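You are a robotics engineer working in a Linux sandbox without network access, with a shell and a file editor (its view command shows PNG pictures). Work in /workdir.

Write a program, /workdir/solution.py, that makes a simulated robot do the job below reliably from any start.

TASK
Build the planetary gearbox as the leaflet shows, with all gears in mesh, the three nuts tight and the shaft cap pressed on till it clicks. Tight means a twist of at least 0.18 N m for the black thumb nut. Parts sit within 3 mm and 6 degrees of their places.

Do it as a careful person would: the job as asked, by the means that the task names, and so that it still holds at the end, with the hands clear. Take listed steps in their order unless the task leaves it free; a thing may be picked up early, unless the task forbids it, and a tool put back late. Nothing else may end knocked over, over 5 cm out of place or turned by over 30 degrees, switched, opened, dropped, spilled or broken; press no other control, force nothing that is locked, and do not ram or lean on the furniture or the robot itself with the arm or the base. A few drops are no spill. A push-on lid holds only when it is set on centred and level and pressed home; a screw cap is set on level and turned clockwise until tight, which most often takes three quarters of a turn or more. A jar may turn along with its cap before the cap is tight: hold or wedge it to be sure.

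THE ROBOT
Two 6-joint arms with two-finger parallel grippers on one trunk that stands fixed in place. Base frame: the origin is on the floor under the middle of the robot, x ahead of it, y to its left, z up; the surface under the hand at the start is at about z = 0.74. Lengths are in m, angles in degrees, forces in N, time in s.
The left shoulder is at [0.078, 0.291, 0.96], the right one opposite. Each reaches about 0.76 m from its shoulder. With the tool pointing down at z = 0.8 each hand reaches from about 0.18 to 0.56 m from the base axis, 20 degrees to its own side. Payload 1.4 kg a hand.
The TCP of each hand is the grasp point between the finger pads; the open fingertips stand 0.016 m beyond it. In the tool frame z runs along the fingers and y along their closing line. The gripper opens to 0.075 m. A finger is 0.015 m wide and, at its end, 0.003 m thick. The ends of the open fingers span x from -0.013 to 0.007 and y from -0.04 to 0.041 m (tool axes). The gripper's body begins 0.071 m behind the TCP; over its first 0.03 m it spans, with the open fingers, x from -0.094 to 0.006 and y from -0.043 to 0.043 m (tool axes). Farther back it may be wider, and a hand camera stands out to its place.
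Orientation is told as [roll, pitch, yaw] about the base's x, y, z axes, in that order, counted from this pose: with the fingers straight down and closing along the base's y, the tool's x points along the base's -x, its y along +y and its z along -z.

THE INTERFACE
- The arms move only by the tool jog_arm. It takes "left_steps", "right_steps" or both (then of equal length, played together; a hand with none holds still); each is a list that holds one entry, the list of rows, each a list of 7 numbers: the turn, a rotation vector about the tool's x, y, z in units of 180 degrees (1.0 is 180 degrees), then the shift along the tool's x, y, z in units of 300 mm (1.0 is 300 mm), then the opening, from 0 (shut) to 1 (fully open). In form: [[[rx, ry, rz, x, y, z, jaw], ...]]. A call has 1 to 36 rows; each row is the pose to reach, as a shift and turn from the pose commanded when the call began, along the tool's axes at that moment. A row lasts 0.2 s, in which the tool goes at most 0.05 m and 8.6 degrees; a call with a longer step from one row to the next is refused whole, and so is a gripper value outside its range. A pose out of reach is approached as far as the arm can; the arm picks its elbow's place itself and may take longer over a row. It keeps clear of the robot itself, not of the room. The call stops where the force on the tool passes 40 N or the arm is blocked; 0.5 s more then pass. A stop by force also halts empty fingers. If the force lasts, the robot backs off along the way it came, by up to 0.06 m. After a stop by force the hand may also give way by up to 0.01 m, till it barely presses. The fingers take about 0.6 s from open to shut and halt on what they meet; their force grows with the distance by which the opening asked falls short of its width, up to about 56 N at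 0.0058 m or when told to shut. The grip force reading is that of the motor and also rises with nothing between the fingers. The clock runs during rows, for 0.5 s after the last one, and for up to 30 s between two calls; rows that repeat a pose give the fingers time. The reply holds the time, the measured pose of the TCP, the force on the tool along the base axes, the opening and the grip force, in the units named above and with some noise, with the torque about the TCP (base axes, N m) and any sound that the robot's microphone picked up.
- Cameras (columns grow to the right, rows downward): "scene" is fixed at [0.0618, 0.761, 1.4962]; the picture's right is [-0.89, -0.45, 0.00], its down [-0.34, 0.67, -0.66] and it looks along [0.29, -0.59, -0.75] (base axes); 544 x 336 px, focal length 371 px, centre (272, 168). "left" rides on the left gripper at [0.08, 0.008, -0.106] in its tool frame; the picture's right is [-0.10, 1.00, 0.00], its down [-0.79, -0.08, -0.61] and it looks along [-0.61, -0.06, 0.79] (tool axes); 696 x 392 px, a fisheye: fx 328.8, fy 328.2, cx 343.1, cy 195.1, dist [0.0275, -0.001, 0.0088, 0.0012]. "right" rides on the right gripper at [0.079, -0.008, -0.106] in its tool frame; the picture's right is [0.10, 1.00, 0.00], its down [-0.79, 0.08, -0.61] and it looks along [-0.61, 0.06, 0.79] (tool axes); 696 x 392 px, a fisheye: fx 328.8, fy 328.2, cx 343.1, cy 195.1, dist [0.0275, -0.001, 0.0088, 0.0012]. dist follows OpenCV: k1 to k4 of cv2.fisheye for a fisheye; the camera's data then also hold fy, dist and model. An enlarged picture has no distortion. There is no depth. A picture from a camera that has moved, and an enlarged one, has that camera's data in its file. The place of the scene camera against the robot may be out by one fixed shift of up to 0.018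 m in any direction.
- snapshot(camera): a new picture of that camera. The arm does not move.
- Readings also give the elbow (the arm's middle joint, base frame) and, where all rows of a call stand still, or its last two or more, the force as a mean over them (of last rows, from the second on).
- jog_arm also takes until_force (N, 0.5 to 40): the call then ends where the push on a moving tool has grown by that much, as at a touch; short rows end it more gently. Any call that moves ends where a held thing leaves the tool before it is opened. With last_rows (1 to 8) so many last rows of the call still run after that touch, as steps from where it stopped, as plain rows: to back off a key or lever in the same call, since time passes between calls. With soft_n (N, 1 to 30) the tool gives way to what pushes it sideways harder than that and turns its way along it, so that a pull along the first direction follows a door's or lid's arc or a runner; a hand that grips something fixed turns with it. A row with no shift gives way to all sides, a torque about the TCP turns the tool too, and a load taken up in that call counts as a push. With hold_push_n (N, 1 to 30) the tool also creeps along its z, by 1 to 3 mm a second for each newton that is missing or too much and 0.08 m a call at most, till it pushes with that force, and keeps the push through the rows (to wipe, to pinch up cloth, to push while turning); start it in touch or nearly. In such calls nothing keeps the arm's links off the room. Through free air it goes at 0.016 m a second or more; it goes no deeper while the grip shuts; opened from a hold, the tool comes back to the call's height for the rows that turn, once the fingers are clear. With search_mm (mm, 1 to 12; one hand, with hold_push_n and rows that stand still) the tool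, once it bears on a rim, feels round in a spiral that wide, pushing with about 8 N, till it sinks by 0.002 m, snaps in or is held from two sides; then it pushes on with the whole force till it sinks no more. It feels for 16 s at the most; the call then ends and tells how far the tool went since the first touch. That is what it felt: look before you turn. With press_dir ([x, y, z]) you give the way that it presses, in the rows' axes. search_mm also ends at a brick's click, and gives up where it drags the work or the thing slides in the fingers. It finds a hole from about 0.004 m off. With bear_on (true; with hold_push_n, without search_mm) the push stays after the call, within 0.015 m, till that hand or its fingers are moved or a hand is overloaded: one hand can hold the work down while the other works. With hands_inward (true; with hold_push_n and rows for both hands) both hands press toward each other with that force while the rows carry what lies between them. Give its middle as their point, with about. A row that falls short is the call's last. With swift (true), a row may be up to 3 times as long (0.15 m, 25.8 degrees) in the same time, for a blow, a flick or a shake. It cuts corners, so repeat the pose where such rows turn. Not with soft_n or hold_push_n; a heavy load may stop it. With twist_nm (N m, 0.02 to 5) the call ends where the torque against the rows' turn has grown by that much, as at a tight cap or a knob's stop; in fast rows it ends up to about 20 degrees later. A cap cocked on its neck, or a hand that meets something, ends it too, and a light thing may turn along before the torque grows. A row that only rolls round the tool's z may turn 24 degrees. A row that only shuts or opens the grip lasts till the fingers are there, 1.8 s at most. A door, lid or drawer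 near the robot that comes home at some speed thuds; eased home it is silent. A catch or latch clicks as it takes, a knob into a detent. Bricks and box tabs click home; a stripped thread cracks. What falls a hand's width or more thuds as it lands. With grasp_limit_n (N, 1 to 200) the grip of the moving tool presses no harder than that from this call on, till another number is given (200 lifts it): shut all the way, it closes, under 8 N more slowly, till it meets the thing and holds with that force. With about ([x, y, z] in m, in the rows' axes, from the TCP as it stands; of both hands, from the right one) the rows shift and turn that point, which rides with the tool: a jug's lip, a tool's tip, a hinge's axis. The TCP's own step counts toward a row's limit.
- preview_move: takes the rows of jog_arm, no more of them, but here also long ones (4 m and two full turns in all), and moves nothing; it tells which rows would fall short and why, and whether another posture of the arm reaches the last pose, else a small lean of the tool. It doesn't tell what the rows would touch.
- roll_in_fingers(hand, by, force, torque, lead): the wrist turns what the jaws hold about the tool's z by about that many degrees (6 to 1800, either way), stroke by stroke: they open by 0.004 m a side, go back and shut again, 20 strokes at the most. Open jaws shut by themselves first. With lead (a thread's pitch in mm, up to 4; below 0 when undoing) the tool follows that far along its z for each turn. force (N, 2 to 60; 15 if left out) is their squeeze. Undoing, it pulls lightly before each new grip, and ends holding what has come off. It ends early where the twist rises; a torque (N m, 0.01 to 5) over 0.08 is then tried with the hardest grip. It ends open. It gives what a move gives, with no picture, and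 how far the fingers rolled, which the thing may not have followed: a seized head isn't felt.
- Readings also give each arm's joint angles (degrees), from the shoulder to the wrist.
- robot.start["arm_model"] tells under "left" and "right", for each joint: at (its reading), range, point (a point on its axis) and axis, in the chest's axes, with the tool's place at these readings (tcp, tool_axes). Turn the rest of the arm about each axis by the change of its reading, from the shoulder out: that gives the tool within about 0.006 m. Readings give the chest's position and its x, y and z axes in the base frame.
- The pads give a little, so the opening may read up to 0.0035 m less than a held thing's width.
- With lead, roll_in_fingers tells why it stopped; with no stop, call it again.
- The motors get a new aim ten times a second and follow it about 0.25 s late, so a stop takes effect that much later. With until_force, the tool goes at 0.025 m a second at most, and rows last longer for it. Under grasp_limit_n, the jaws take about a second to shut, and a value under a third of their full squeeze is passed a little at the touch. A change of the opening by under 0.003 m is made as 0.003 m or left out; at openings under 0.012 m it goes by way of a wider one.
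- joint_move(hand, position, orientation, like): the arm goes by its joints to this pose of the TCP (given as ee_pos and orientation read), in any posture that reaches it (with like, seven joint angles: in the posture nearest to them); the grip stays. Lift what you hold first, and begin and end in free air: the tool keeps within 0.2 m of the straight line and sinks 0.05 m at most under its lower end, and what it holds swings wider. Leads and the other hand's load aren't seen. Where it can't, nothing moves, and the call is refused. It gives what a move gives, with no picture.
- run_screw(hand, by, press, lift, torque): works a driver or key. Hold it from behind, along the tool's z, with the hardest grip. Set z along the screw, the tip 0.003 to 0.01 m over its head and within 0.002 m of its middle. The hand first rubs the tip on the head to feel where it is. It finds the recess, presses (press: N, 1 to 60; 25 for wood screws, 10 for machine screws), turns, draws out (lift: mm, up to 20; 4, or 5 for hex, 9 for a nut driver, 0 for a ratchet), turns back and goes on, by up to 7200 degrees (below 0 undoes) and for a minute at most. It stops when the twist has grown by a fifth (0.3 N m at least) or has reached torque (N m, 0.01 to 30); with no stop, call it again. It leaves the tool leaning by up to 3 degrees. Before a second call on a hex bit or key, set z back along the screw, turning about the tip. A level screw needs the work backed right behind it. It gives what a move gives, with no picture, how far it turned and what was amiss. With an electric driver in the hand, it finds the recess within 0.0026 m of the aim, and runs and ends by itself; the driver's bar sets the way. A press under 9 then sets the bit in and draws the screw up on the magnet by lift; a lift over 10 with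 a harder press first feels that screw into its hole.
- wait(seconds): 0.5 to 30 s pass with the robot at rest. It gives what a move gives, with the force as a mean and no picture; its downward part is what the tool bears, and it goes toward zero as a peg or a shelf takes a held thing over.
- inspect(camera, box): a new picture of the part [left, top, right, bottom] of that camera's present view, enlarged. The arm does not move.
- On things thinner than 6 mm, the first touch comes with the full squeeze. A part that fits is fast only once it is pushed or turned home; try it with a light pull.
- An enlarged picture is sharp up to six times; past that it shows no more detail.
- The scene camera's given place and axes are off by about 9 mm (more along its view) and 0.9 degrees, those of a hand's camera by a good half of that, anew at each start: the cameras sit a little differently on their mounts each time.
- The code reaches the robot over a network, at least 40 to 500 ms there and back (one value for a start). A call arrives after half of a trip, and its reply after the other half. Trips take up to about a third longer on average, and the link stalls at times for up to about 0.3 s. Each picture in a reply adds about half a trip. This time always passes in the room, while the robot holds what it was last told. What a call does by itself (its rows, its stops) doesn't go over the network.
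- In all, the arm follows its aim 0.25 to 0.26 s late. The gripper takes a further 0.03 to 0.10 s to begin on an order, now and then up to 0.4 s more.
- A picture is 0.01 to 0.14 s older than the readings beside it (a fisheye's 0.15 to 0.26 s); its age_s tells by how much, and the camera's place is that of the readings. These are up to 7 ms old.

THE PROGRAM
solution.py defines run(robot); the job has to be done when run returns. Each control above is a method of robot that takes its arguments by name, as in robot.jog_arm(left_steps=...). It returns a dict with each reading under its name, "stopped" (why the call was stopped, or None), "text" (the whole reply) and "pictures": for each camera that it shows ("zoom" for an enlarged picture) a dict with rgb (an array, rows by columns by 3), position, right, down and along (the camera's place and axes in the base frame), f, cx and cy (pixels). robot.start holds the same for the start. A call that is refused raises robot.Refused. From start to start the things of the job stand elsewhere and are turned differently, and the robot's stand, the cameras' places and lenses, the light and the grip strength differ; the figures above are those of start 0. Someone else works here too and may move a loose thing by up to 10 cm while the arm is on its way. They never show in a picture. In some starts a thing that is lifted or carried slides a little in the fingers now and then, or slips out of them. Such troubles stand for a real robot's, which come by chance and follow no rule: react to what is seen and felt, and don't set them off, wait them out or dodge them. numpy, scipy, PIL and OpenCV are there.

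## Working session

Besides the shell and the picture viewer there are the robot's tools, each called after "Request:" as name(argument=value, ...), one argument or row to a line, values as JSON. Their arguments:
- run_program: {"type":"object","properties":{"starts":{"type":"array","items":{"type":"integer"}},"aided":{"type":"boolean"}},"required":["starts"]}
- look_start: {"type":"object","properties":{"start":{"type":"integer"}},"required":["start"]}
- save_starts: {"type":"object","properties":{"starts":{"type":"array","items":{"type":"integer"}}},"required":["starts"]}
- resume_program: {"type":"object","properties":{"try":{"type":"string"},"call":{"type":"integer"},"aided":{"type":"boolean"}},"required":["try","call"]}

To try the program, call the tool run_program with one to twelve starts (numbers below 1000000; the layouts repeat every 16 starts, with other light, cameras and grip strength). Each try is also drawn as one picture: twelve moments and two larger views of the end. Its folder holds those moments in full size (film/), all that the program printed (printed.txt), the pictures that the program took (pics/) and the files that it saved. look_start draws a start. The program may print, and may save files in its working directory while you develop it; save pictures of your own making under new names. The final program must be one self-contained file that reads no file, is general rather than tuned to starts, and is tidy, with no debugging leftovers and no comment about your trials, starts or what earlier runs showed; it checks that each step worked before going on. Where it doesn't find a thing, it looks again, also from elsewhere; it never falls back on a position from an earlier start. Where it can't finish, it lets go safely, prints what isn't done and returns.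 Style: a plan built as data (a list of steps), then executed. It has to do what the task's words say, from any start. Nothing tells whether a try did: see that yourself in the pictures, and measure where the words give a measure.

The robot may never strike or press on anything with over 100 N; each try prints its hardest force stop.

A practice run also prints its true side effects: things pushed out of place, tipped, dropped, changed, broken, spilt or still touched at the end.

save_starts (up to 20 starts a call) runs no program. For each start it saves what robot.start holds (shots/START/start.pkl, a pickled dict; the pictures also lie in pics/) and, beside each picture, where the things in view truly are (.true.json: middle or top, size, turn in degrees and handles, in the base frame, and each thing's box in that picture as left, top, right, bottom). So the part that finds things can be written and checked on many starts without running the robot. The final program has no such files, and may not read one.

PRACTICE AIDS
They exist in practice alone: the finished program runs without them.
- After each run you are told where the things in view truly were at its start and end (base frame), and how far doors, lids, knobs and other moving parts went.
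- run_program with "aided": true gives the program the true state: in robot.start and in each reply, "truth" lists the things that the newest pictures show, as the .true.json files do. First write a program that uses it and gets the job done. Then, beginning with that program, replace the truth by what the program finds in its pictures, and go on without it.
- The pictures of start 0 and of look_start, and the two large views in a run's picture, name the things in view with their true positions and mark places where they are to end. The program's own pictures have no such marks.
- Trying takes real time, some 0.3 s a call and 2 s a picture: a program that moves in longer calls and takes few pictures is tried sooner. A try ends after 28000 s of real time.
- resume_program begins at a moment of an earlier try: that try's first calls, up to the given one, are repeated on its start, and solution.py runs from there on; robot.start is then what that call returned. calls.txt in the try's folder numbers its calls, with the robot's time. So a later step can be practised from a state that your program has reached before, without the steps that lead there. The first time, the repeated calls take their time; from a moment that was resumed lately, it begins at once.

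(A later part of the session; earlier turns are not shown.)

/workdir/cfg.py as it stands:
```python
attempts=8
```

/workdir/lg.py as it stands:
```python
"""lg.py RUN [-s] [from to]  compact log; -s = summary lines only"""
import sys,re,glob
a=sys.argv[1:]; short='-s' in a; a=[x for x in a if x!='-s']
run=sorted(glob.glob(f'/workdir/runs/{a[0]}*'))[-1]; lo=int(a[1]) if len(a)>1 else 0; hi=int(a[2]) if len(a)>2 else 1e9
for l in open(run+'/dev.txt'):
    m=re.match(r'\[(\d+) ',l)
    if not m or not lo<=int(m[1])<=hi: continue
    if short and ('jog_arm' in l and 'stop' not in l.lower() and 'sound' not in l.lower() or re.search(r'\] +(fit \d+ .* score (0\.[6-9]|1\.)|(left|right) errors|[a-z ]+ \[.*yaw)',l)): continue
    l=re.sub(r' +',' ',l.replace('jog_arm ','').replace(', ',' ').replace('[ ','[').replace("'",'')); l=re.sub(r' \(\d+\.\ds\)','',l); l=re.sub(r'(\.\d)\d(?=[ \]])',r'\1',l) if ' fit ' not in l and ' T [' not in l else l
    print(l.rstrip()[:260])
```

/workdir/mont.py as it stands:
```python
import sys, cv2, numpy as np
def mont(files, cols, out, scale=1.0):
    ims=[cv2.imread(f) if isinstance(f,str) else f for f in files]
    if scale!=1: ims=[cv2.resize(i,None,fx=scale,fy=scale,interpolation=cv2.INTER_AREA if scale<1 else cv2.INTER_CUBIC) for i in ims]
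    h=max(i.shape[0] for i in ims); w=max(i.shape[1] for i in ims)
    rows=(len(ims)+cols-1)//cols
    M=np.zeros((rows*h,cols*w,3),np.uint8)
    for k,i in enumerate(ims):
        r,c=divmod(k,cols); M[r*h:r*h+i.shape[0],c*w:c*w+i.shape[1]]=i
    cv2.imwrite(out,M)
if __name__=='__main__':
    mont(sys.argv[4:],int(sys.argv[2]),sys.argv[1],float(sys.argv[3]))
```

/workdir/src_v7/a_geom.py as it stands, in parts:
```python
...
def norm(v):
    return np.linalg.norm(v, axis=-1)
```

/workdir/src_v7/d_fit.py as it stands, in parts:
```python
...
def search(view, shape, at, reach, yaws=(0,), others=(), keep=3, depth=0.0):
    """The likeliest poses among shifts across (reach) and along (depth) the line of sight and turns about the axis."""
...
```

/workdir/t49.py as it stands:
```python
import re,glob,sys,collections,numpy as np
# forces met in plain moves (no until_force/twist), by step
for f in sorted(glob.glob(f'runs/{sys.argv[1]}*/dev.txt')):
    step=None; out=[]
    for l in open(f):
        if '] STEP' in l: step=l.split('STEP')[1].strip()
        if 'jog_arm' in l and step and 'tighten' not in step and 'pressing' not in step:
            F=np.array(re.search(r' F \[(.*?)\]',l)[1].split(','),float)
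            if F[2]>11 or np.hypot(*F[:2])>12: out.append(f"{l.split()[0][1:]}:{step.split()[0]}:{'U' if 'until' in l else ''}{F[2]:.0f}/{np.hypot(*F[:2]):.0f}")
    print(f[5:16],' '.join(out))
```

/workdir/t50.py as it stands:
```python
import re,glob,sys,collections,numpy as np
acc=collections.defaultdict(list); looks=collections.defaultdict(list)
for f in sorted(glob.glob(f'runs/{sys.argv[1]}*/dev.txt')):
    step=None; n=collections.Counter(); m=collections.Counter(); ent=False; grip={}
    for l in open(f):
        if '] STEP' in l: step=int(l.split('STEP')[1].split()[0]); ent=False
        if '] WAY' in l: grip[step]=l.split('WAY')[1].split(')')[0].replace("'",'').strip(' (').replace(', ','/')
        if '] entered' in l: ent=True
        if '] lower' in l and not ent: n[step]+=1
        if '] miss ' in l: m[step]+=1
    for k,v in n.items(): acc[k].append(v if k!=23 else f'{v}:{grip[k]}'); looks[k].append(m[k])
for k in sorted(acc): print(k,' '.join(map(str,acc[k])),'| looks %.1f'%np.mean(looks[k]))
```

```bash
cd /workdir; cp -r src src_v8; for r in runs/038_*; do echo $r $(grep -c 'snap\b' $r/dev.txt) $(grep 'tight at' $r/dev.txt | sed 's/.*\[\(.*\)\]/\1/' | awk '{printf "%s ",$3}'); done; python t49.py 038; python t50.py 038 | grep -E '^(7|8|9|12|13|14|23) '; python lg.py 038_start98 789 822 | grep -vE ' crept|errors| lag ' | cut -c1-160
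```

```text
runs/038_start100 1 87.47 87.23 87.18
runs/038_start101 1 87.23 87.42 87.24
runs/038_start102 1 87.35 87.4 87.38
runs/038_start104 1 87.16 87.51 87.47
runs/038_start105 1 87.33 87.66 87.38
runs/038_start107 1 87.85 87.65 87.61
runs/038_start108 1 87.38 87.62 87.51
runs/038_start109 1 87.48 87.36 87.98
runs/038_start96 1 87.46 87.17 87.43
runs/038_start97 1 87.12 87.2 87.5
runs/038_start98 1 87.51 87.58 88.32
runs/038_start99 1 87.46 87.72 87.92
038_start10 
038_start10 
038_start10 
038_start10 
038_start10 
038_start10 726:23:U14/4 738:23:U12/0 749:23:U13/1
038_start10 
038_start10 143:2:U21/1
038_start96 
038_start97 
038_start98 323:10:U12/3
038_start99 
7 1 1 1 1 1 1 1 1 1 1 1 1 | looks 5.8
8 1 1 1 1 1 1 1 1 1 1 1 1 | looks 4.8
9 2 1 1 1 1 1 1 1 1 1 1 1 | looks 4.9
12 1 1 1 1 1 1 1 1 1 1 1 1 | looks 4.7
13 1 1 1 1 1 1 1 1 1 1 1 1 | looks 4.8
14 1 1 1 1 1 1 1 1 1 1 1 1 | looks 5.1
23 1:right/20/29 1:left/10/43 1:right/28/43 1:right/10/29 1:right/10/29 6:right/10/29 1:right/10/29 1:right/20/43 1:right/20/29 1:right/20/29 1:right/10/29 1:right/20/29 | looks 4.3
[789 1717s] right 1 [314.8 124.1 866.1] [0.8 -13.2 34.7] F [-2.3 -4.1 1.0] T [0.02 -0.03 -0.01] gap 22.1 0.0
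[790 1718s] right 5 [315.1 124.5 897.5] [0.9 -13.5 34.7] F [-3.0 -4.2 -0.8] T [0.07 -0.04 0.01] gap 22.1 0.2
[791 1718s] fit 498 r base score 0.74 n 1312 d [-0.78 -0.13 -0.17 0.01 -0.01 0.18] at [341.9 135.11 738.65] yaw -28.1
[791 1718s] fit 499 r sun score 0.74 n 190 d [0.1 0.29 0.33 0.04 0.31 -0.29] at [342.17 134.94 791.29] yaw 128.3
[791 1718s] fit 500 r crank score 0.83 n 351 d [0.16 -0.16 0.43 0.08 0.06 0.23] at [342.14 135.06 827.37] yaw -141.5
[791 1718s] sits crank [-0.0 -0.1 0.1 0.0 0.0 -0. ]
[791 1718s] STEP 24 the cap on the shaft
[791 1718s] WAY (right 20 34) cost 0.7 None
[792 1725s] right 16 [506.3 -46.1 801. ] [-3.2 -20.6 85.4] F [0.1 -1.0 1.8] T [-0.03 -0.01 -0.03] gap 34.0 0.1
[793 1725s] fit 501 r cap score 0.83 n 341 d [4.82 -2.29 -2.48 -0.08 -0.09 -0.51] at [503.71 -55.09 740.01] yaw -35.5
[794 1728s] right 9 {until_force: 30} [508.6 -49.3 764.6] [-2.9 -20.4 85.1] F [3.7 0.9 5.0] T [-0.1 0.15 0.02] gap 34.0 0.7
[795 1734s] right 1 [510.1 -48.7 764.8] [-3.4 -20.6 86.3] F [-2.3 -0.7 4.3] T [0.0 -0.04 0.23] gap 20.7 55.2
[795 1734s] TROUBLE Trouble(the grip on the cap missed)
[795 1734s] STEP 24 the cap on the shaft 1
[796 1735s] right 1 [510.6 -48.1 764.8] [-3.4 -20.8 85.5] F [3.5 2.3 4.8] T [-0.11 0.16 0.02] gap 28.8 0.1
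[797 1738s] right 13 [510.8 -50.3 892.1] [-3.5 -20.9 85.4] F [0.9 0.4 -0.1] T [0.01 -0.01 -0.02] gap 28.8 0.0
[798 1743s] right 21 [274.2 -446.6 965.9] [-2.7 -2.7 -30.0] F [-2.2 0.9 -0.8] T [-0.04 0.0 0.02] gap 28.8 0.1
[799 1747s] left 14 [363.7 111.9 892.3] [-1.3 7.7 -31.3] F [-4.0 2.0 0.6] T [-0.03 0.01 0.0] gap 45.5 0.0
[800 1747s] fit 502 l base score 0.76 n 1202 d [-1.01 0.65 0.39 -0.12 0.12 0.18] at [341.73 136.09 739.34] yaw -28.0
[800 1747s] WAY (right 20 34) cost 0.7 None
[801 1752s] left 13 [275.9 439. 967.1] [0.8 -2.8 29.0] F [0.4 0.3 0.1] T [0.05 -0.03 0.01] gap 45.5 0.0
[802 1756s] right 18 [508.5 -48. 799.1] [1.1 -23.4 -6.8] F [0.9 0.7 1.4] T [-0.02 0.03 0.0] gap 33.8 0.0
[803 1756s] fit 503 r cap score 0.36 n 303 d [5.35 2.01 -1.71 -0.14 0.21 -3.18] at [509.19 -54.87 737.38] yaw -38.6
[803 1756s] fit 504 r cap score 0.35 n 303 d [5.8 2.33 -2.33 -0.22 0.23 -3.43] at [509.74 -54.87 736.76] yaw -38.9
[803 1756s] TROUBLE Trouble("the cap isnt seen where it was")
[803 1756s] STEP 24 the cap on the shaft 2
[804 1760s] right 11 [507.3 -47.8 892. ] [0.9 -23.2 -6.7] F [-0.6 0.0 -1.6] T [0.06 0.0 -0.01] gap 33.8 0.0
[805 1764s] right 15 [273.7 -444. 964.9] [-2.8 -3.1 -30.4] F [-1.9 1.9 -1.6] T [-0.05 0.01 -0.02] gap 33.8 0.0
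[806 1767s] left 14 [362. 106.2 895.6] [-1.3 7.5 -31.5] F [-3.8 1.8 -1.1] T [-0.05 -0.03 0.0] gap 45.5 0.0
[807 1767s] fit 505 l base score 0.75 n 1218 d [-0.65 -0.1 0.43 -0.11 0.1 0.08] at [341.5 135.65 739.39] yaw -28.0
[808 1771s] left 13 [275.2 445.8 969.5] [0.9 -2.9 28.9] F [-1.3 -1.1 -0.9] T [0.02 -0.02 0.01] gap 45.5 0.0
[809 1775s] right 15 [436.4 -52.2 958.5] [0.4 -13.7 7.9] F [-3.1 -2.9 -2.2] T [0.07 -0.01 -0.02] gap 33.8 0.0
[811 1775s] fit 506 r cap score 0.46 n 213 d [-18.04 -5.73 -1.63 -0.13 -0.11 -4.4 ] at [653.73 51.19 740.87] yaw -39.8
[811 1775s] fit 507 r cap score 0.51 n 211 d [-2.18 -4.74 0.48 -5.23 -0.66 0.15] at [649.02 48.95 743.74] yaw -39.7
[812 1775s] fit 508 r cap score 0.49 n 337 d [0.91 2.37 -5.98 -0.23 0.14 -4.62] at [507.87 -53.04 736.52] yaw -44.5
[812 1775s] fit 509 r cap score 0.65 n 323 d [-1.4 -2.15 -5.9 -7.96 5.13 -0.23] at [505.37 -53.59 737.36] yaw -44.7
[812 1775s] colour white 77 0.1 1.27
[812 1775s] fit 510 r cap score 0.66 n 322 d [0.1 0.14 -0.25 -0.17 0.05 -0.18] at [505.49 -53.58 737.09] yaw -44.9
[813 1781s] right 15 [497.1 -94.7 913.9] [-3.2 -10.5 78.9] F [-5.1 -2.4 -1.5] T [-0.02 -0.03 -0.02] gap 33.8 0.0
[815 1781s] fit 511 r cap score 0.48 n 344 d [-0.09 -2.22 4.39 0.71 -0.91 0.22] at [505.2 -54.78 740.53] yaw -44.6
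[815 1781s] fit 512 r cap score 0.48 n 344 d [-0.09 -2.22 4.39 0.71 -0.91 0.22] at [505.2 -54.78 740.53] yaw -44.6
[816 1786s] right 19 [470.1 -22.2 915. ] [1.7 -12.8 -21.6] F [-5.4 -3.9 -2.5] T [0.04 0.01 0.02] gap 33.8 0.0
[817 1786s] fit 513 r cap score 0.54 n 329 d [-1.58 -0.19 1.98 1.05 0.59 0.19] at [505.18 -52.39 737.99] yaw -44.8
[817 1786s] fit 514 r cap score 0.54 n 329 d [-1.58 -0.19 1.98 1.05 0.59 0.19] at [505.18 -52.39 737.99] yaw -44.8
[817 1786s] WAY (right 28 34) cost 2.4 None
[818 1792s] right 14 [511.8 -46. 796. ] [0.8 -22.5 13.9] F [-1.8 -0.6 0.4] T [-0.01 0.0 -0.05] gap 33.8 0.1
[819 1792s] fit 515 r cap score 0.62 n 298 d [-0.54 -1.56 2.56 -0.42 -1.11 -0.29] at [505.24 -53.82 738.43] yaw -45.0
[819 1792s] fit 516 r cap score 0.62 n 298 d [-0.53 -1.51 2.53 -0.43 -1.14 -1.47] at [505.27 -53.8 738.39] yaw -46.1
[820 1795s] right 8 {until_force: 30} [514.3 -44.5 763.8] [0.3 -22.8 14.1] F [-1.0 0.0 1.3] T [0.0 0.11 -0.05] gap 33.8 0.0
[821 1796s] right 1 [514. -44.4 763.8] [0.3 -22.7 14.0] F [-2.6 -2.1 1.6] T [0.04 0.0 -0.01] gap 17.7 55.3
[822 1799s] right 13 [512.1 -45.3 884.5] [0.1 -22.5 14.2] F [5.5 3.5 1.4] T [0.01 0.01 0.0] gap 17.7 55.0
```

```bash
cd /workdir; python lg.py 038_start100 314 326 | grep -vE ' crept|errors| lag ' | cut -c1-160; echo; python lg.py 038_start101 377 390 | grep -vE ' crept|errors| lag | base score' | cut -c1-160
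```

```text
[314 635s] right 4 {until_force: 28} [334.7 90.9 799.4] [-1.3 -10.9 74.7] F [0.1 -1.5 1.3] T [-0.04 0.04 0.03] gap 14.6 57.3
[314 635s] lower 0.0 [0.4 0.6 2.1 -0.0 -0.0 0.0]
[315 636s] right 1 [334.7 90.8 799.4] [-1.3 -10.9 74.7] F [1.1 1.2 0.4] T [-0.02 0.01 0.02] gap 24.6 0.0
[316 639s] right 11 [335.8 91.3 893.9] [-1.3 -10.9 74.7] F [-1.6 -3.1 -1.4] T [0.04 -0.03 0.01] gap 24.6 0.0
[317 639s] fit 242 r base score 0.85 n 1367 d [0.53 0.53 0.22 -0.05 -0. 0.07] at [349.69 109.02 739.33] yaw 56.9
[317 639s] fit 243 r red carrier score 0.70 n 338 d [-0.42 -0.09 -0.25 0.07 -0.01 -0.39] at [349.78 108.88 752.97] yaw -109.7
[317 639s] fit 244 r planet score 0.71 n 444 d [-0.3 0.79 -1.12 -0.01 -0.01 0.97] at [339.79 81.22 762.17] yaw -30.1
[317 639s] sits planet [-0.0 0.2 0.0 -0. -0. 0. ]
[317 639s] STEP 10 the yellow carrier
[317 639s] WAY (left 10 32) cost 0.0 None
[318 645s] right 20 [268.7 -445.7 966.2] [-1.3 -2.4 -29.8] F [-2.8 1.5 -0.9] T [-0.02 0.0 -0.01] gap 24.6 0.1
[319 649s] left 14 [486.3 294.7 829.7] [0.8 -7.0 -16.7] F [0.1 0.3 -0.1] T [0.02 -0.05 -0.03] gap 31.9 0.0
[320 649s] fit 245 l yellow carrier score 0.84 n 694 d [0.17 0.49 -0.17 -0.03 0. -0.01] at [509.74 290.53 742.74] yaw 43.8
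[321 653s] left 10 {until_force: 30} [484.4 296. 780.5] [0.8 -7.0 -16.7] F [-1.7 -0.6 1.2] T [-0.01 -0.01 0.01] gap 31.9 0.1
[322 654s] left 1 [484.5 296. 780.5] [0.8 -7.0 -17.0] F [-0.5 -0.4 2.1] T [-0.01 -0.06 0.0] gap 15.9 57.0
[323 657s] left 13 [483.1 296. 904.8] [0.8 -6.8 -17.1] F [-0.9 -0.5 -0.9] T [0.0 0.01 0.0] gap 15.7 57.5
[324 661s] left 13 [326.6 120.1 906.9] [2.0 -7.9 -10.9] F [-2.1 0.6 -0.7] T [0.06 0.0 -0.04] gap 15.7 56.8
[325 661s] fit 246 l base score 0.84 n 1257 d [0.17 -1.11 0.16 -0.02 0. 0.1 ] at [350.78 108.26 739.27] yaw 57.0
[325 661s] fit 247 l yellow carrier score 0.29 n 265 d [-0.38 0.12 -0.24 0.43 0.24 -0.58] at [347.96 110.25 868.32] yaw 49.5
[325 661s] fit 248 l yellow carrier score 0.49 n 200 d [2.6 -6.8 -1.58 1.44 1.11 -2.05] at [355.16 108.1 866.96] yaw 48.0
[325 661s] fit 249 l yellow carrier score 0.49 n 296 d [2.1 -8.1 -2.33 0.05 1.09 -3.3 ] at [348.11 108.26 859.62] yaw 46.9
[325 661s] fit 250 l yellow carrier score 0.38 n 236 d [0.03 -1.2 3.39 -3.32 -1.97 -1.21] at [354.01 108.86 878.37] yaw 48.8
[325 661s] fit 251 l yellow carrier score 0.43 n 673 d [2.57 -3.81 -9.77 2.05 1.86 1.31] at [333. 113.52 850.22] yaw 51.6
[325 661s] fit 252 l yellow carrier score 0.42 n 229 d [0.12 -0.26 -0.91 -0. -0.09 -0.3 ] at [358.5 108.61 881.61] yaw 49.7
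[325 661s] TROUBLE Trouble("the yellow carrier isnt seen in the hand")
[325 661s] STEP 10 the yellow carrier 1
[326 669s] left 16 [328.6 466.7 907.7] [-2.5 -8.3 -60.2] F [-1.7 -0.9 0.0] T [0.05 0.0 0.0] gap 15.7 56.8

[377 951s] right 1 [375.9 -221.5 781.6] [-1.3 -26.8 -48.0] F [-0.8 1.2 1.5] T [0.03 -0.04 -0.03] gap 16.8 58.2
[378 954s] right 13 [374.8 -220.9 901.1] [-1.5 -26.7 -47.9] F [1.1 0.1 -2.9] T [0.01 -0.02 0.01] gap 16.8 57.6
[379 959s] right 19 [410.9 139.8 903.4] [2.0 -26.4 45.1] F [-6.7 -8.5 -1.9] T [0.01 -0.03 0.0] gap 16.8 58.3
[380 959s] fit 282 r sun score 0.66 n 517 d [-1.17 1.08 -0.26 -0.28 0.23 0.19] at [415.63 147.91 864.63] yaw 92.5
[380 959s] fit 283 r sun score 0.66 n 517 d [-1.51 1.35 -0.23 0.26 0.86 0.14] at [415.37 147.56 864.67] yaw 92.4
[380 959s] miss [-1.2 -0.9 10.1 -0.3 -0.0 -0.3]
[381 963s] right 6 [409.4 141.5 893.3] [2.0 -26.1 45.3] F [2.6 3.1 1.0] T [-0.03 -0.01 0.03] gap 16.8 58.3
[382 963s] fit 285 r sun score 0.67 n 519 d [-0.43 0.42 0.33 -0.16 -0.46 -0.03] at [413.47 149.05 853.79] yaw 92.6
[382 963s] fit 286 r sun score 0.69 n 518 d [-0.41 0.48 0.47 -0.27 -1.18 0.07] at [413.41 149.07 853.93] yaw 92.7
[382 963s] miss [-0.2 1.3 -0.5 -0.1 -0.1 -0.1]
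[383 966s] right 4 [411.2 142.3 895.8] [2.0 -26.2 45.3] F [-3.9 -3.9 -0.1] T [0.03 -0.03 -0.01] gap 16.8 58.2
[384 966s] fit 288 r sun score 0.65 n 517 d [-0.51 0.43 0.4 -0.14 -0.1 -0.05] at [414.96 150.6 856.75] yaw 92.6
[384 966s] fit 289 r sun score 0.65 n 517 d [-0.9 0.69 0.43 0.42 0.81 -0.26] at [414.72 150.2 856.78] yaw 92.4
[384 966s] miss [1.4 -0.1 2.3 -0.3 -0.2 -0.1]
[385 970s] right 6 [410.7 140.9 892.3] [2.1 -25.5 45.6] F [2.8 2.8 1.0] T [0.0 -0.01 -0.02] gap 16.8 58.0
[386 970s] fit 291 r sun score 0.66 n 520 d [-0.25 0.22 0.2 -0.05 -0.32 -0. ] at [413.41 149.23 852.73] yaw 93.0
[386 970s] fit 292 r sun score 0.68 n 517 d [-0.18 0.2 0.4 -0.44 -1.11 0.04] at [413.42 149.3 852.94] yaw 93.1
[386 970s] miss [0.1 1.8 -1.5 0.2 0.0 0.3]
[387 974s] right 4 [412.9 141.8 895.5] [2.1 -25.9 45.5] F [-3.3 -3.9 -0.8] T [0.03 0.0 -0.02] gap 16.8 57.4
[388 974s] fit 294 r sun score 0.65 n 518 d [-0.39 0.34 0.31 -0.1 -0.15 -0.02] at [415.56 150.78 856.33] yaw 93.0
[388 974s] fit 295 r sun score 0.64 n 518 d [-0.47 0.42 0.46 -0.27 -0.46 -0.04] at [415.47 150.68 856.48] yaw 93.0
[388 974s] miss [1.9 -0.1 1.9 -0.1 -0.3 0.3]
[389 977s] right 6 [412. 140. 892.5] [2.1 -25.4 45.2] F [1.9 2.3 0.4] T [-0.01 0.05 0.01] gap 16.8 58.4
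[389 977s] TROUBLE Trouble("the sun cant be lined up with its seat")
[389 977s] STEP 15 the sun gear 1
[390 979s] right 3 [412.1 139. 901.6] [2.1 -25.4 45.2] F [-0.4 -1.2 -0.8] T [0.0 -0.03 0.01] gap 16.8 58.1
```

```bash
cd /workdir; python lg.py 038_start101 379 390 | grep -E ' lag |crept' | cut -c1-160; cat > t51.py <<'E'
import re,glob,sys,collections,numpy as np
np.set_printoptions(precision=2,suppress=True,linewidth=170)
runs=collections.Counter(); rows=[]
for f in sorted(glob.glob(f'runs/{sys.argv[1]}*/dev.txt')):
    seq=[]; lag=None; pos=None
    def flush():
        global seq
        if seq: runs[len(seq)]+=1
        for k in range(1,len(seq)-1):
            (m0,l0,p0),(m1,l1,p1)=seq[k],seq[k+1]
            if np.linalg.norm(m0[:3])<4: rows.append((k,l0,l1,p1-p0,m0,m1))
        seq=[]
    for l in open(f):
        if 'jog_arm' in l:
            pos=np.array(re.search(r'\[([-\d\. ]+)\] \[',l[l.index('jog_arm'):])[1].split(),float)
            if 'until' in l or int(l.split('jog_arm')[1].split()[1])>8: flush()
        if ' lag [' in l: lag=np.array(re.search(r'lag \[(.*?)\]',l)[1].split(),float)
        if '] miss [' in l: seq.append((np.array(re.search(r'miss \[(.*?)\]',l)[1].split(),float),lag,pos))
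        if '] STEP' in l: flush()
print(sorted(runs.items()))
for k in (1,2,3):
    R=[r for r in rows if r[0]==k]
    g=np.array([-(r[3]@r[1])/(r[1]@r[1]) for r in R if np.linalg.norm(r[1])>1])
    print(k,len(R),'moved/lag',np.percentile(g,[5,25,50,75,95]),'miss',np.median([np.linalg.norm(r[4][:2]) for r in R]),np.median([np.linalg.norm(r[5][:2]) for r in R]))
    X=np.array([r[1] for r in R]); Y=np.array([r[2] for r in R]); print('   lag after ~ lag before',np.linalg.lstsq(X,Y,rcond=None)[0].diagonal())
E
python t51.py '03[678]'
```

```text
[379 959s] lag [0.3 -0.9 1.7] [0.0 -0.1 -0.3 ]
[380 959s] crept [-0.5 0.8 -0.5 0.0 -0.0 -0.0]
[381 963s] lag [-0.2 -0.2 -0.7] [-0.1 -0.0 -0.1]
[382 963s] crept [0. 0.5 -0.6 0.0 -0.0 -0. ]
[384 966s] crept [-0.4 0.8 -0.6 0.1 -0.0 0.0]
[385 970s] lag [-0.0 -0.7 -2.0] [-0.1 0.3 0.2]
[386 970s] crept [-0.1 0.9 -0.7 0.1 -0.0 -0.0]
[388 974s] crept [-0.4 0.9 -0.5 0.1 0. -0.0]
[389 977s] lag [-0.1 -0.8 -1.8] [0.0 0.3 0.0]
[(1, 224), (2, 296), (3, 233), (4, 125), (5, 45), (6, 18), (7, 1)]
1 355 moved/lag [-0.45  0.29  0.99  1.42  2.01] miss 1.4503103116229987 0.9265527507918802
   lag after ~ lag before [0.39 0.56 0.19]
2 122 moved/lag [-0.96  0.    0.6   1.18  1.74] miss 1.5038099964582454 1.0263035859832175
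   lag after ~ lag before [0.76 0.77 0.31]
3 49 moved/lag [-1.31 -0.24  0.31  0.72  1.29] miss 1.523975065412817 1.1960351165413163
   lag after ~ lag before [0.86 0.94 0.66]
```

```bash
cd /workdir; python mont.py v/m.png 3 0.55 runs/038_start98/fits/0501* runs/038_start98/fits/0503* runs/038_start98/fits/0509* runs/038_start100/fits/0247* runs/038_start100/fits/0249* runs/038_start100/fits/0251*
```

```text
(no output)
```

View /workdir/v/m.png

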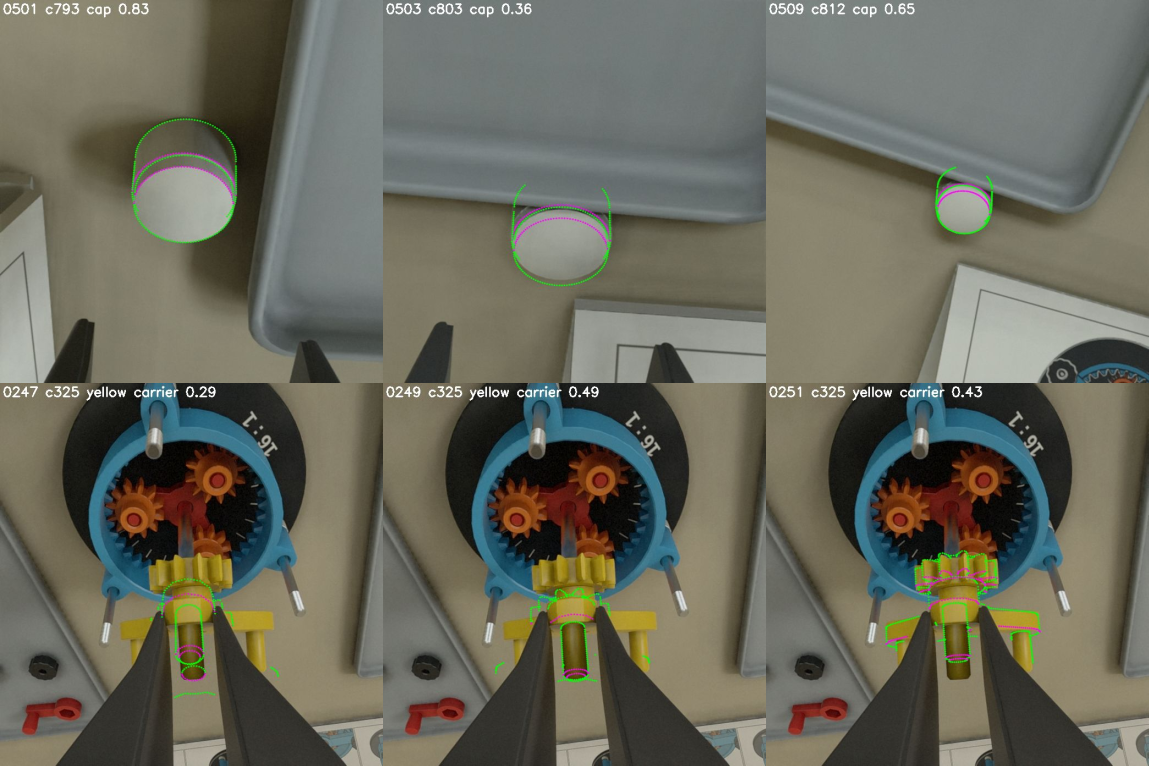

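```bash
cd /workdir && ls && cat build.py && cat z_main.py && wc -l src/*.py
```

```text
__pycache__
build.py
cfg.py
crop.py
dev.py
e1.py
e2.py
e3.py
e4.py
e5.py
ed.py
f1.py
gv.py
hooks.py
lg.py
load.py
m_collect.py
m_dev.py
m_survey.py
m_wig.py
m_x.py
mem.log
mk.py
mont.py
pics
runs
shots
sol_037_dev.py
solution.py
src
src_v1
src_v2
src_v3
src_v4
src_v5
src_v6
src_v7
src_v8
start0
t1.py
t10.py
t11.py
t12.py
t13.py
t14.py
t15.py
t16.py
t17.py
t18.py
t19.py
t2.py
t20.py
t21.py
t22.py
t23.py
t24.py
t25.py
t26.py
t27.py
t28.py
t29.py
t3.py
t30.py
t31.py
t32.py
t33.py
t34.py
t35.py
t36.py
t37.py
t38.py
t39.py
t4.py
t40.py
t41.py
t42.py
t43.py
t44.py
t45.py
t46.py
t47.py
t48.py
t49.py
t5.py
t50.py
t51.py
t6.py
t7.py
t8.py
t9.py
v
x1.py
x2.py
x3.py
x4.py
x5.py
x6.py
x_cap.py
z_main.py
"""build.py main.py [nohooks] -> solution.py"""
import glob,sys
parts=[open(f).read().rstrip()+'\n' for f in sorted(glob.glob('/workdir/src/[a-y]_*.py'))]
clean='--clean' in sys.argv
extra=[open(f).read().rstrip()+'\n' for f in sys.argv[1:] if f!='--clean']
if clean: parts=[''.join(l for l in p.splitlines(True) if not l.strip().startswith('dlog(')) for p in parts]
open('/workdir/solution.py','w').write('\n\n'.join(parts+extra))
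import builtins,symtable
def check(text):
    top=symtable.symtable(text,'solution.py','exec'); known={s.get_name() for s in top.get_symbols() if s.is_assigned() or s.is_imported() or s.is_namespace()}|set(dir(builtins))
    def walk(t):
        for s in t.get_symbols():
            if s.is_referenced() and (s.is_global() or t is top) and s.get_name() not in known|{'fix','extra'}: print('UNDEFINED',s.get_name(),'in',t.get_name())
        for c in t.get_children(): walk(c)
    walk(top)
check(open('/workdir/solution.py').read())
ATTEMPTS = 8


def perform(shop, name, move, *details):
    """Does one step, setting things right and trying again after a trouble. Returns whether it is done."""
    for attempt in range(ATTEMPTS):
        try:
            if attempt:
                shop.recover()
            move(shop, *details)
            return True
        except shop.troubles as trouble:
            print(f"{name}: {trouble}")
    return False


def run(robot):
    shop, steps = Fitter(robot, KIT), list(PLAN)
    while steps and perform(shop, *steps[0]):
        steps.pop(0)
    shop.leave()
    print("not done: " + ", ".join(step[0] for step in steps) if steps else "the gearbox is built")
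   83 src/a_geom.py
  149 src/b_shape.py
   69 src/c_parts.py
  189 src/d_fit.py
   87 src/e_hand.py
  308 src/f_arm.py
   95 src/g_spots.py
  269 src/h_scene.py
  113 src/i_ways.py
  318 src/j_work.py
   97 src/k_fasten.py
   56 src/m_plan.py
 1833 total
```

```bash
cd /workdir && cp solution.py solution_dev_v8.py && python build.py --clean z_main.py && wc solution.py && sed -n 1,420p solution.py
```

```text
 1867 11509 93193 solution.py
import itertools
import time
from collections import namedtuple

import cv2
import numpy as np
from scipy.linalg import block_diag
from scipy.spatial import ConvexHull
from scipy.spatial.transform import Rotation

# ------------------------------------------------------------------ poses (4 x 4, mm, degrees)

UP = np.array([0.0, 0.0, 1.0])


def pose(xyz=(0, 0, 0), turn=None):
    m = np.eye(4)
    m[:3, 3] = xyz
    if turn is not None:
        m[:3, :3] = turn
    return m


def spin(degrees):
    """Rotation matrix of a rotation vector given in degrees."""
    return Rotation.from_rotvec(np.asarray(degrees, float), degrees=True).as_matrix()


def rotvec(turn):
    return Rotation.from_matrix(turn[:3, :3]).as_rotvec(degrees=True)


def upright(xyz, yaw=0.0):
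    return pose(xyz, spin(UP * yaw))


def inverse(m):
    return pose(-m[:3, :3].T @ m[:3, 3], m[:3, :3].T)


def apply(m, points):
    return np.asarray(points, float) @ m[:3, :3].T + m[:3, 3]


def shifted(m, xyz):
    return pose(m[:3, 3] + xyz, m[:3, :3])


def turned(m, degrees, about):
    """The pose m turned by a rotation vector about a point."""
    r = spin(degrees)
    return pose(about + r @ (m[:3, 3] - about), r @ m[:3, :3])


def difference(m, reference):
    """Shift and turn that take the reference to m, along the reference's axes."""
    d = inverse(reference) @ m
    return np.r_[d[:3, 3], rotvec(d)]


def nudged(m, step):
    return m @ pose(step[:3], spin(step[3:]))


def yaw_of(m):
    return np.degrees(np.arctan2(m[1, 0] - m[0, 1], m[0, 0] + m[1, 1]))


def lean_of(m):
    return np.degrees(np.arccos(np.clip(m[2, 2], -1, 1)))


def wrap(angle, period=360.0):
    return (angle + period / 2) % period - period / 2


def polar(radius, degrees):
    a = np.radians(degrees)
    return np.stack([radius * np.cos(a), radius * np.sin(a)], -1)


def norm(v):
    return np.linalg.norm(v, axis=-1)


# ------------------------------------------------------------------ shapes made of upright slabs


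def circle(radius, at=(0, 0)):
    return polar(radius, np.linspace(0, 360, int(24 + 2 * radius), endpoint=False)) + at


def hole(radius, at=(0, 0)):
    return circle(radius, at)[::-1]


def rotated(loop, degrees):
    return np.asarray(loop, float) @ spin(UP * degrees)[:2, :2].T


class Slab:
    """Outlines (anticlockwise) and holes (clockwise) extruded from z0 to z1."""
    CELL = 0.25

    def __init__(self, loops, z0, z1, step=1.0, tone=0, seen=True, inner=False):
        """Its edges are sought a step apart; tone is 1 if it is brighter than what lies round it and -1 if darker."""
        self.loops = [np.asarray(loop, float) for loop in loops]
        self.z0, self.z1, self.step, self.tone, self.seen, self.inner = z0, z1, step, tone, seen, inner
        corners = np.vstack(self.loops)
        self.low = corners.min(0) - 1
        self.size = np.ceil((corners.max(0) + 1 - self.low) / self.CELL).astype(int)
        self.mask = np.zeros(self.size[::-1], np.uint8)
        cv2.fillPoly(self.mask, [np.round((loop - self.low) / self.CELL * 16).astype(np.int32)
                                 for loop in self.loops], 1, shift=4)
        self.core = cv2.erode(self.mask, cv2.getStructuringElement(cv2.MORPH_ELLIPSE, (5, 5)))
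        self.middle = (corners.min(0) + corners.max(0)) / 2
        self.radius = norm(corners - self.middle).max()

    def placed(self, at):
        """This slab built in at an upright pose; an inner one then lies in deep shade."""
        loops = [rotated(loop, yaw_of(at)) + at[:2, 3] for loop in self.loops]
        return Slab(loops, self.z0 + at[2, 3], self.z1 + at[2, 3], self.step, self.tone, self.seen and not self.inner)

    def covers(self, xy, mask):
        i = np.clip(((xy - self.low) / self.CELL + 0.5).astype(int), 0, self.size - 1)
        return mask[i[..., 1], i[..., 0]] > 0

    def holds(self, p):
        return (p[:, 2] > self.z0) & (p[:, 2] < self.z1) & self.covers(p[:, :2], self.mask)

    def hides(self, p, eye):
        """Which of the points p lie behind this slab as seen from the eye."""
        hidden = np.zeros(len(p), bool)
        margin = 0.3
        if self.z1 - self.z0 < 2 * margin:
            return hidden
        ray = eye - p
        rise = np.where(np.abs(ray[:, 2]) < 1e-6, 1e-6, ray[:, 2])
        ta, tb = (self.z0 + margin - p[:, 2]) / rise, (self.z1 - margin - p[:, 2]) / rise
        run = norm(ray[:, :2]) + 1e-6
        nearest = ((self.middle - p[:, :2]) * ray[:, :2]).sum(1) / run ** 2
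        miss = norm(p[:, :2] + nearest[:, None] * ray[:, :2] - self.middle)
        half = np.sqrt(np.maximum(self.radius ** 2 - miss ** 2, 0)) / run
        t0 = np.maximum.reduce([np.minimum(ta, tb), nearest - half, np.zeros(len(p))])
        t1 = np.minimum.reduce([np.maximum(ta, tb), nearest + half, np.ones(len(p))])
        k = np.flatnonzero(t1 > t0)
        if len(k):
            count = int(np.clip(((t1 - t0) * run)[k].max() / 1.2, 4, 30))
            t = t0[k, None] + (t1 - t0)[k, None] * np.linspace(0, 1, count)
            hidden[k] = self.covers(p[k, None, :2] + t[..., None] * ray[k, None, :2], self.core).any(1)
        return hidden

    def rims(self):
        """Rows of point, outward normal, and +1 on the top rim or -1 on the bottom rim."""
        rows = []
        for loop in self.loops:
            side = np.roll(loop, -1, 0) - loop
            ends = np.r_[0, np.cumsum(norm(side))]
            count = max(12, int(ends[-1] / self.step))
            s = (np.arange(count) + 0.5) * ends[-1] / count
            k = np.searchsorted(ends, s) - 1
            along = side[k] / norm(side[k])[:, None]
            xy = loop[k] + along * (s - ends[k])[:, None]
            for z, face in ((self.z1, 1), (self.z0, -1)):
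                rows.append(np.c_[xy, np.full(count, z), along[:, 1], -along[:, 0], np.tile([0, face], (count, 1))])
        return np.vstack(rows)

    def skin(self):
        """Points all over the walls, some 2.5 mm apart."""
        xy = self.rims()
        xy = xy[xy[:, 6] > 0][::max(1, int(2.5 / self.step)), :2]
        return np.vstack([np.c_[xy, np.full(len(xy), z)] for z in np.arange(self.z1, self.z0, -5.0)])

    def flanks(self, eye):
        """Rows as in rims, with 0 last, along the upright edges of the silhouette."""
        rows = [np.zeros((0, 7))]
        z = np.arange(self.z0 + 1, self.z1 - 0.5, self.step)
        for loop in self.loops:
            side = np.roll(loop, -1, 0) - loop
            out = np.c_[side[:, 1], -side[:, 0]] / norm(side)[:, None]
            facing = ((eye[:2] - loop) * out).sum(1) > 0
            before = np.roll(out, 1, 0)
            convex = before[:, 0] * out[:, 1] - before[:, 1] * out[:, 0] > 0
            for k in np.flatnonzero((facing != np.roll(facing, 1)) & convex):
                n = (out[k] + before[k]) / norm(out[k] + before[k])
                rows.append(np.c_[np.tile(loop[k], (len(z), 1)), z, np.tile([*n, 0, 0], (len(z), 1))])
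        return np.vstack(rows)


class Shape:
    """A rigid part: its slabs, the turn after which it looks the same, and its colour."""

    def __init__(self, slabs, period=0, colour=None):
        self.slabs, self.period, self.colour = slabs, period, colour
        self.rims = [self.exposed(s, s.rims()) if s.seen else np.zeros((0, 7)) for s in slabs]
        self.radius = max(norm(np.vstack(s.loops)).max() for s in slabs)
        self.height = max(s.z1 for s in slabs)
        self.skin = np.vstack([s.skin() for s in slabs if s.z1 - s.z0 > 1])

    def joined(self, other, at):
        """This shape with another one fixed to it, whose colour it takes on if that is a large one."""
        colour = other.colour if other.radius > self.radius / 2 else self.colour
        return Shape([*self.slabs, *(slab.placed(at) for slab in other.slabs)], self.period, colour)

    def exposed(self, slab, rows):
        probe = rows[:, :3] + rows[:, 3:6] * 0.4 - np.outer(rows[:, 6], UP) * 0.3
        buried = np.zeros(len(rows), bool)
        for other in self.slabs:
            if other is not slab:
                buried |= other.holds(probe)
        return rows[~buried]

    def hides(self, p, eye):
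        hidden = np.zeros(len(p), bool)
        for slab in self.slabs:
            k = np.flatnonzero(~hidden)
            hidden[k] = slab.hides(p[k], eye)
        return hidden

    def edges(self, eye):
        """The edges in sight of the eye. Rows of point, direction along, direction away, is-silhouette, tone."""
        found = []
        for slab, rims in zip(self.slabs, self.rims):
            if not slab.seen:
                continue
            rows = np.vstack([rims, self.exposed(slab, slab.flanks(eye))])
            point, out, face = rows[:, :3], rows[:, 3:6], rows[:, 6]
            wall, level = ((eye - point) * out).sum(1) > 0, (eye[2] - point[:, 2]) * face > 0
            silhouette = (face == 0) | (wall != level)
            along = np.where(face[:, None] == 0, UP, out @ [[0, 1, 0], [-1, 0, 0], [0, 0, 0]])
            rows = np.c_[point, along, out + np.outer(face, UP), silhouette, slab.tone * silhouette]
            found.append(rows[wall | level | (face == 0)])
        rows = np.vstack(found)
        return rows[~self.hides(rows[:, :3] + 0.15 * rows[:, 6:9] * (1, 1, 0), eye)]


# ------------------------------------------------------------------ the kit (mm; z = 0 is a part's underside)

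THIRDS = (0, 120, 240)
POST_CIRCLE, PIN_CIRCLE = 62.0, 30.0
PLATE_TOP, POST_TOP, SHAFT_TOP = 14.0, 100.0, 110.0


def spoke(start, end, half_width, degrees):
    tip = polar(half_width, np.linspace(-90, 90, 7)) + [end, 0]
    return rotated([(start, -half_width), *tip, (start, half_width)], degrees)


def wedge(r0, w0, r1, w1, degrees=0):
    return rotated([(r0, -w0), (r1, -w1), (r1, w1), (r0, w0)], degrees)


def pin(radius, at, z0, z1, step, bevel=1.0):
    return [Slab([circle(radius, at)], z0, z1 - bevel, step), Slab([circle(radius - bevel, at)], z1 - bevel - 0.5, z1, step)]


def gear(phase):
    tooth = [(11.6, -1.88), (14.2, -2.08), (17.1, -0.77), (17.1, 0.77), (14.2, 2.08), (11.6, 1.88)]
    return [Slab([np.vstack([rotated(tooth, phase + a) for a in range(0, 360, 30)])], 1.3, 8.6),
            Slab([circle(11.9)], 0.4, 9.8)]


def carrier(z):
    slabs = [Slab([circle(13), hole(4.4)], z + 0.5, z + 7.8)]
    for a in THIRDS:
        slabs += [Slab([spoke(8, PIN_CIRCLE, 8.48, a)], z + 0.5, z + 7.8), *pin(4, polar(PIN_CIRCLE, a), z + 7.8, z + 26.1, 0.7)]
    return slabs


def hexagon(radius, phase):
    return polar(radius, np.arange(0, 360, 60) + phase)


def rounded(half_x, half_y, radius):
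    return np.vstack([polar(radius, a + np.linspace(0, 90, 7)) + np.sign(polar(1, a + 45)) * (half_x - radius, half_y - radius)
                      for a in range(0, 360, 90)])


FLUTES = np.arange(0, 360, 5)
SHAPES = {
    "base": Shape([Slab([circle(74.9)], 2.9, 12.9, 2.0, tone=-1),
                   Slab([wedge(42, 0.35, 49, 0.35, a) for a in range(0, 360, 15)], PLATE_TOP, PLATE_TOP + 0.01, 1.5, tone=1),
                   *pin(4, (0, 0), PLATE_TOP, SHAFT_TOP, 2.0),
                   *(s for a in THIRDS for s in pin(2.75, polar(POST_CIRCLE, a), PLATE_TOP, POST_TOP, 2.0, 0.8))],
                  120, "black"),
    "spacer": Shape([Slab([circle(8), hole(3.38)], 0.4, 9.55, 0.5)], 0, "white"),
    "red carrier": Shape(carrier(2), 120, "red"),
    "yellow carrier": Shape([*carrier(20), *gear(15), Slab([circle(8)], 9.8, 21)], 120, "yellow"),
    "ring": Shape([Slab([circle(53.95), hole(47.9)], 0.5, 27.45, 2.0),
                   *(Slab([spoke(52, POST_CIRCLE, 8, a), hole(3.3, polar(POST_CIRCLE, a))], 0.5, 27.45) for a in THIRDS),
                   Slab([wedge(43.2, 0.83, 48.1, 3.78, a) for a in range(5, 360, 10)], 1.4, 8.4, 1.5, inner=True)],
                  120, "blue"),
    "planet": Shape([*gear(0), Slab([circle(8), hole(4.3)], 9.8, 18.7, 0.6)], 30, "orange"),
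    "sun": Shape([*gear(15), Slab([circle(9)], 9.8, 34.7), Slab([hexagon(8.63, 0), hole(4.3)], 34.7, 46, 0.6)], 60, "white"),
    "bridge": Shape([Slab([circle(19.95), hole(9.55)], 0.5, 7.8),
                     *(Slab([spoke(14, POST_CIRCLE, 8.97, a), hole(3.36, polar(POST_CIRCLE, a))], 0.5, 7.8, 1.2)
                       for a in THIRDS)], 120, "blue"),
    "nut": Shape([Slab([polar(12.35 + 0.4 * np.cos(np.radians(12 * FLUTES)), FLUTES), hole(3.4)], 4.5, 13.9, 0.7, tone=-1),
                  Slab([circle(8)], 0, 4.5, seen=False)], 30, "black"),
    "crank": Shape([Slab([circle(14), hexagon(8.94, 30)[::-1]], 0, 10.9), Slab([wedge(11, 6.9, 45, 6.9)], 0.2, 8.6),
                    Slab([circle(7, (38, 0))], 8.6, 30)], 360, "red"),
    "cap": Shape([Slab([circle(9.5)], 0, 9.1, 0.5), Slab([circle(9)], 9.1, 12, 0.5)], 0, "white"),
    "tray": Shape([Slab([rounded(149, 159, 13), rounded(146, 156, 10)[::-1]], 1, 12.5, 2.0)], 180),
    "snag": Shape([Slab([circle(3)], 0, 10)]),  # something unseen that a finger has met
}


# ------------------------------------------------------------------ fitting shapes to pictures


class View:
    """A picture without distortion, and the camera's pose when it was taken."""

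    def __init__(self, rgb, f, cx, cy, camera):
        self.rgb = np.asarray(rgb, np.float32)
        self.f, self.centre, self.camera = f, np.array([cx, cy]), camera
        grey = self.rgb.mean(2, keepdims=True)
        scale = 1 / max(np.percentile(grey, 85), 40)
        self.signal = cv2.GaussianBlur(np.dstack([grey, self.rgb - grey]) * scale, (0, 0), 1.0)
        self.fields = {}

    def project(self, points):
        p = apply(inverse(self.camera), points)
        return self.f * p[..., :2] / np.maximum(p[..., 2:], 1) + self.centre

    def ray(self, pixel):
        return self.camera[:3, :3] @ np.r_[(np.asarray(pixel) - self.centre) / self.f, 1]

    def on_level(self, pixel, z):
        ray, eye = self.ray(pixel), self.camera[:3, 3]
        return eye + ray * (z - eye[2]) / ray[2]

    def inside(self, pixels, margin=4):
        return ((pixels > margin) & (pixels < np.array(self.rgb.shape[1::-1]) - 1 - margin)).all(-1)

    def scale_at(self, point):
        """Pixels to the millimetre."""
        return self.f / apply(inverse(self.camera), point)[2]

    def directions(self, shrink):
        """Edge directions (as doubled angles) of the picture made smaller, fading with weak contrast."""
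        if shrink not in self.fields:
            small = cv2.GaussianBlur(self.signal, (0, 0), 0.5 * shrink)[::shrink, ::shrink]
            gx, gy = (cv2.Sobel(small, cv2.CV_32F, *d, scale=1 / 8) for d in ((1, 0), (0, 1)))
            c, s = (gx * gx - gy * gy).sum(2), 2 * (gx * gy).sum(2)
            strength = np.hypot(c, s)
            fade = 1 / (np.sqrt(strength + 1e-9) * (np.sqrt(strength) + 0.03))
            self.fields[shrink] = [cv2.GaussianBlur(a * fade, (0, 0), 0.7) for a in (c, s)]
        return self.fields[shrink]


class Outline:
    """The edges of a posed shape that a view should show, less those that other bodies hide."""

    def __init__(self, view, shape, at, others=()):
        eye = view.camera[:3, 3]
        rows = shape.edges(apply(inverse(at), eye))
        world = apply(at, rows[:, :3])
        keep = view.inside(view.project(world))
        for other, other_at in others:
            k = np.flatnonzero(keep)
            keep[k] = ~other.hides(apply(inverse(other_at), world[k]), apply(inverse(other_at), eye))
        self.view, rows = view, rows[keep]
        self.points, self.along, self.away, self.tone = rows[:, :3], rows[:, 3:6], rows[:, 6:9], rows[:, 10]
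        self.weight = np.where(rows[:, 9] > 0, 1.0, 0.35)
        self.place(at)

    def place(self, at):
        self.pixels = self.view.project(apply(at, self.points))
        along, away = (self.view.project(apply(at, self.points + 0.05 * d)) - self.pixels for d in (self.along, self.away))
        self.normals = np.c_[along[:, 1], -along[:, 0]] / (norm(along)[:, None] + 1e-9)
        self.normals *= np.where((away * self.normals).sum(1) < 0, -1, 1)[:, None]

    def slopes(self, at):
        """How far each edge moves across itself, in pixels, for each unit of a nudge of the pose."""
        columns = [self.view.project(apply(nudged(at, 0.01 * e), self.points)) - self.pixels for e in np.eye(6)]
        return np.stack([(c * self.normals).sum(1) for c in columns], 1) / 0.01

    def agreement(self, padded, shrink, span):
        """How well the edges' directions agree with the picture's for every shift of up to span cells."""
        cells = np.round(np.clip(self.pixels, 0, np.array(self.view.rgb.shape[1::-1]) - 1 - shrink) / shrink).astype(int)
        low, size = cells.min(0), np.ptp(cells, axis=0) + 1
        nx, ny = self.normals.T
        total = 0
        for field, value in zip(padded, (nx * nx - ny * ny, 2 * nx * ny)):
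            stencil = np.zeros(size[::-1], np.float32)
            np.add.at(stencil, tuple((cells - low).T[::-1]), value * self.weight / self.weight.sum())
            window = field[low[1] + 1:low[1] + size[1] + 2 * span + 1, low[0] + 1:low[0] + size[0] + 2 * span + 1]
            total = total + cv2.matchTemplate(window, stencil, cv2.TM_CCORR)
        return total

    def peaks(self, reach):
        """Edges of the picture within reach across each edge of the shape: their offsets and strengths."""
        s = np.arange(-reach - 2, reach + 3, dtype=np.float32)
        at = self.pixels[:, None] + s[None, :, None] * self.normals[:, None]
        side = self.normals[:, None, ::-1] * [1.5, -1.5]
        strip = sum(cv2.remap(self.view.signal, (at + k * side).astype(np.float32), None, cv2.INTER_LINEAR,
                              borderMode=cv2.BORDER_REPLICATE) for k in (-1, 0, 1)) / 3
        change = (strip[:, 2:] - strip[:, :-2]) / 2
        g = norm(change)
        a, b, c = g[:, :-2], g[:, 1:-1], g[:, 2:]
        offset = s[2:-2] + 0.5 * (a - c) / np.minimum(a - 2 * b + c, -1e-9)
        peak = (b >= a) & (b > c)
        strength = np.where(peak, b * b / (b * b + 0.015 ** 2) * (b / b.max(1, keepdims=True).clip(1e-6)) ** 0.5, 0)
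        wrong_way = change[:, 1:-1, 0] * self.tone[:, None] > 0
        return np.where(peak, offset, 0), np.where(wrong_way, 0.15 * strength, strength)


class Fit:
    """A pose found in a view, its spread (covariance of a nudge), and the share of edges that agree."""

    def __init__(self, at, spread, score, count):
        self.at, self.spread, self.score, self.count = at, spread, score, count


def spread_of(shift, turn):
    return np.diag(np.r_[np.broadcast_to(shift, 3), np.broadcast_to(turn, 3)].astype(float) ** 2)


def match(offsets, strengths, width):
```

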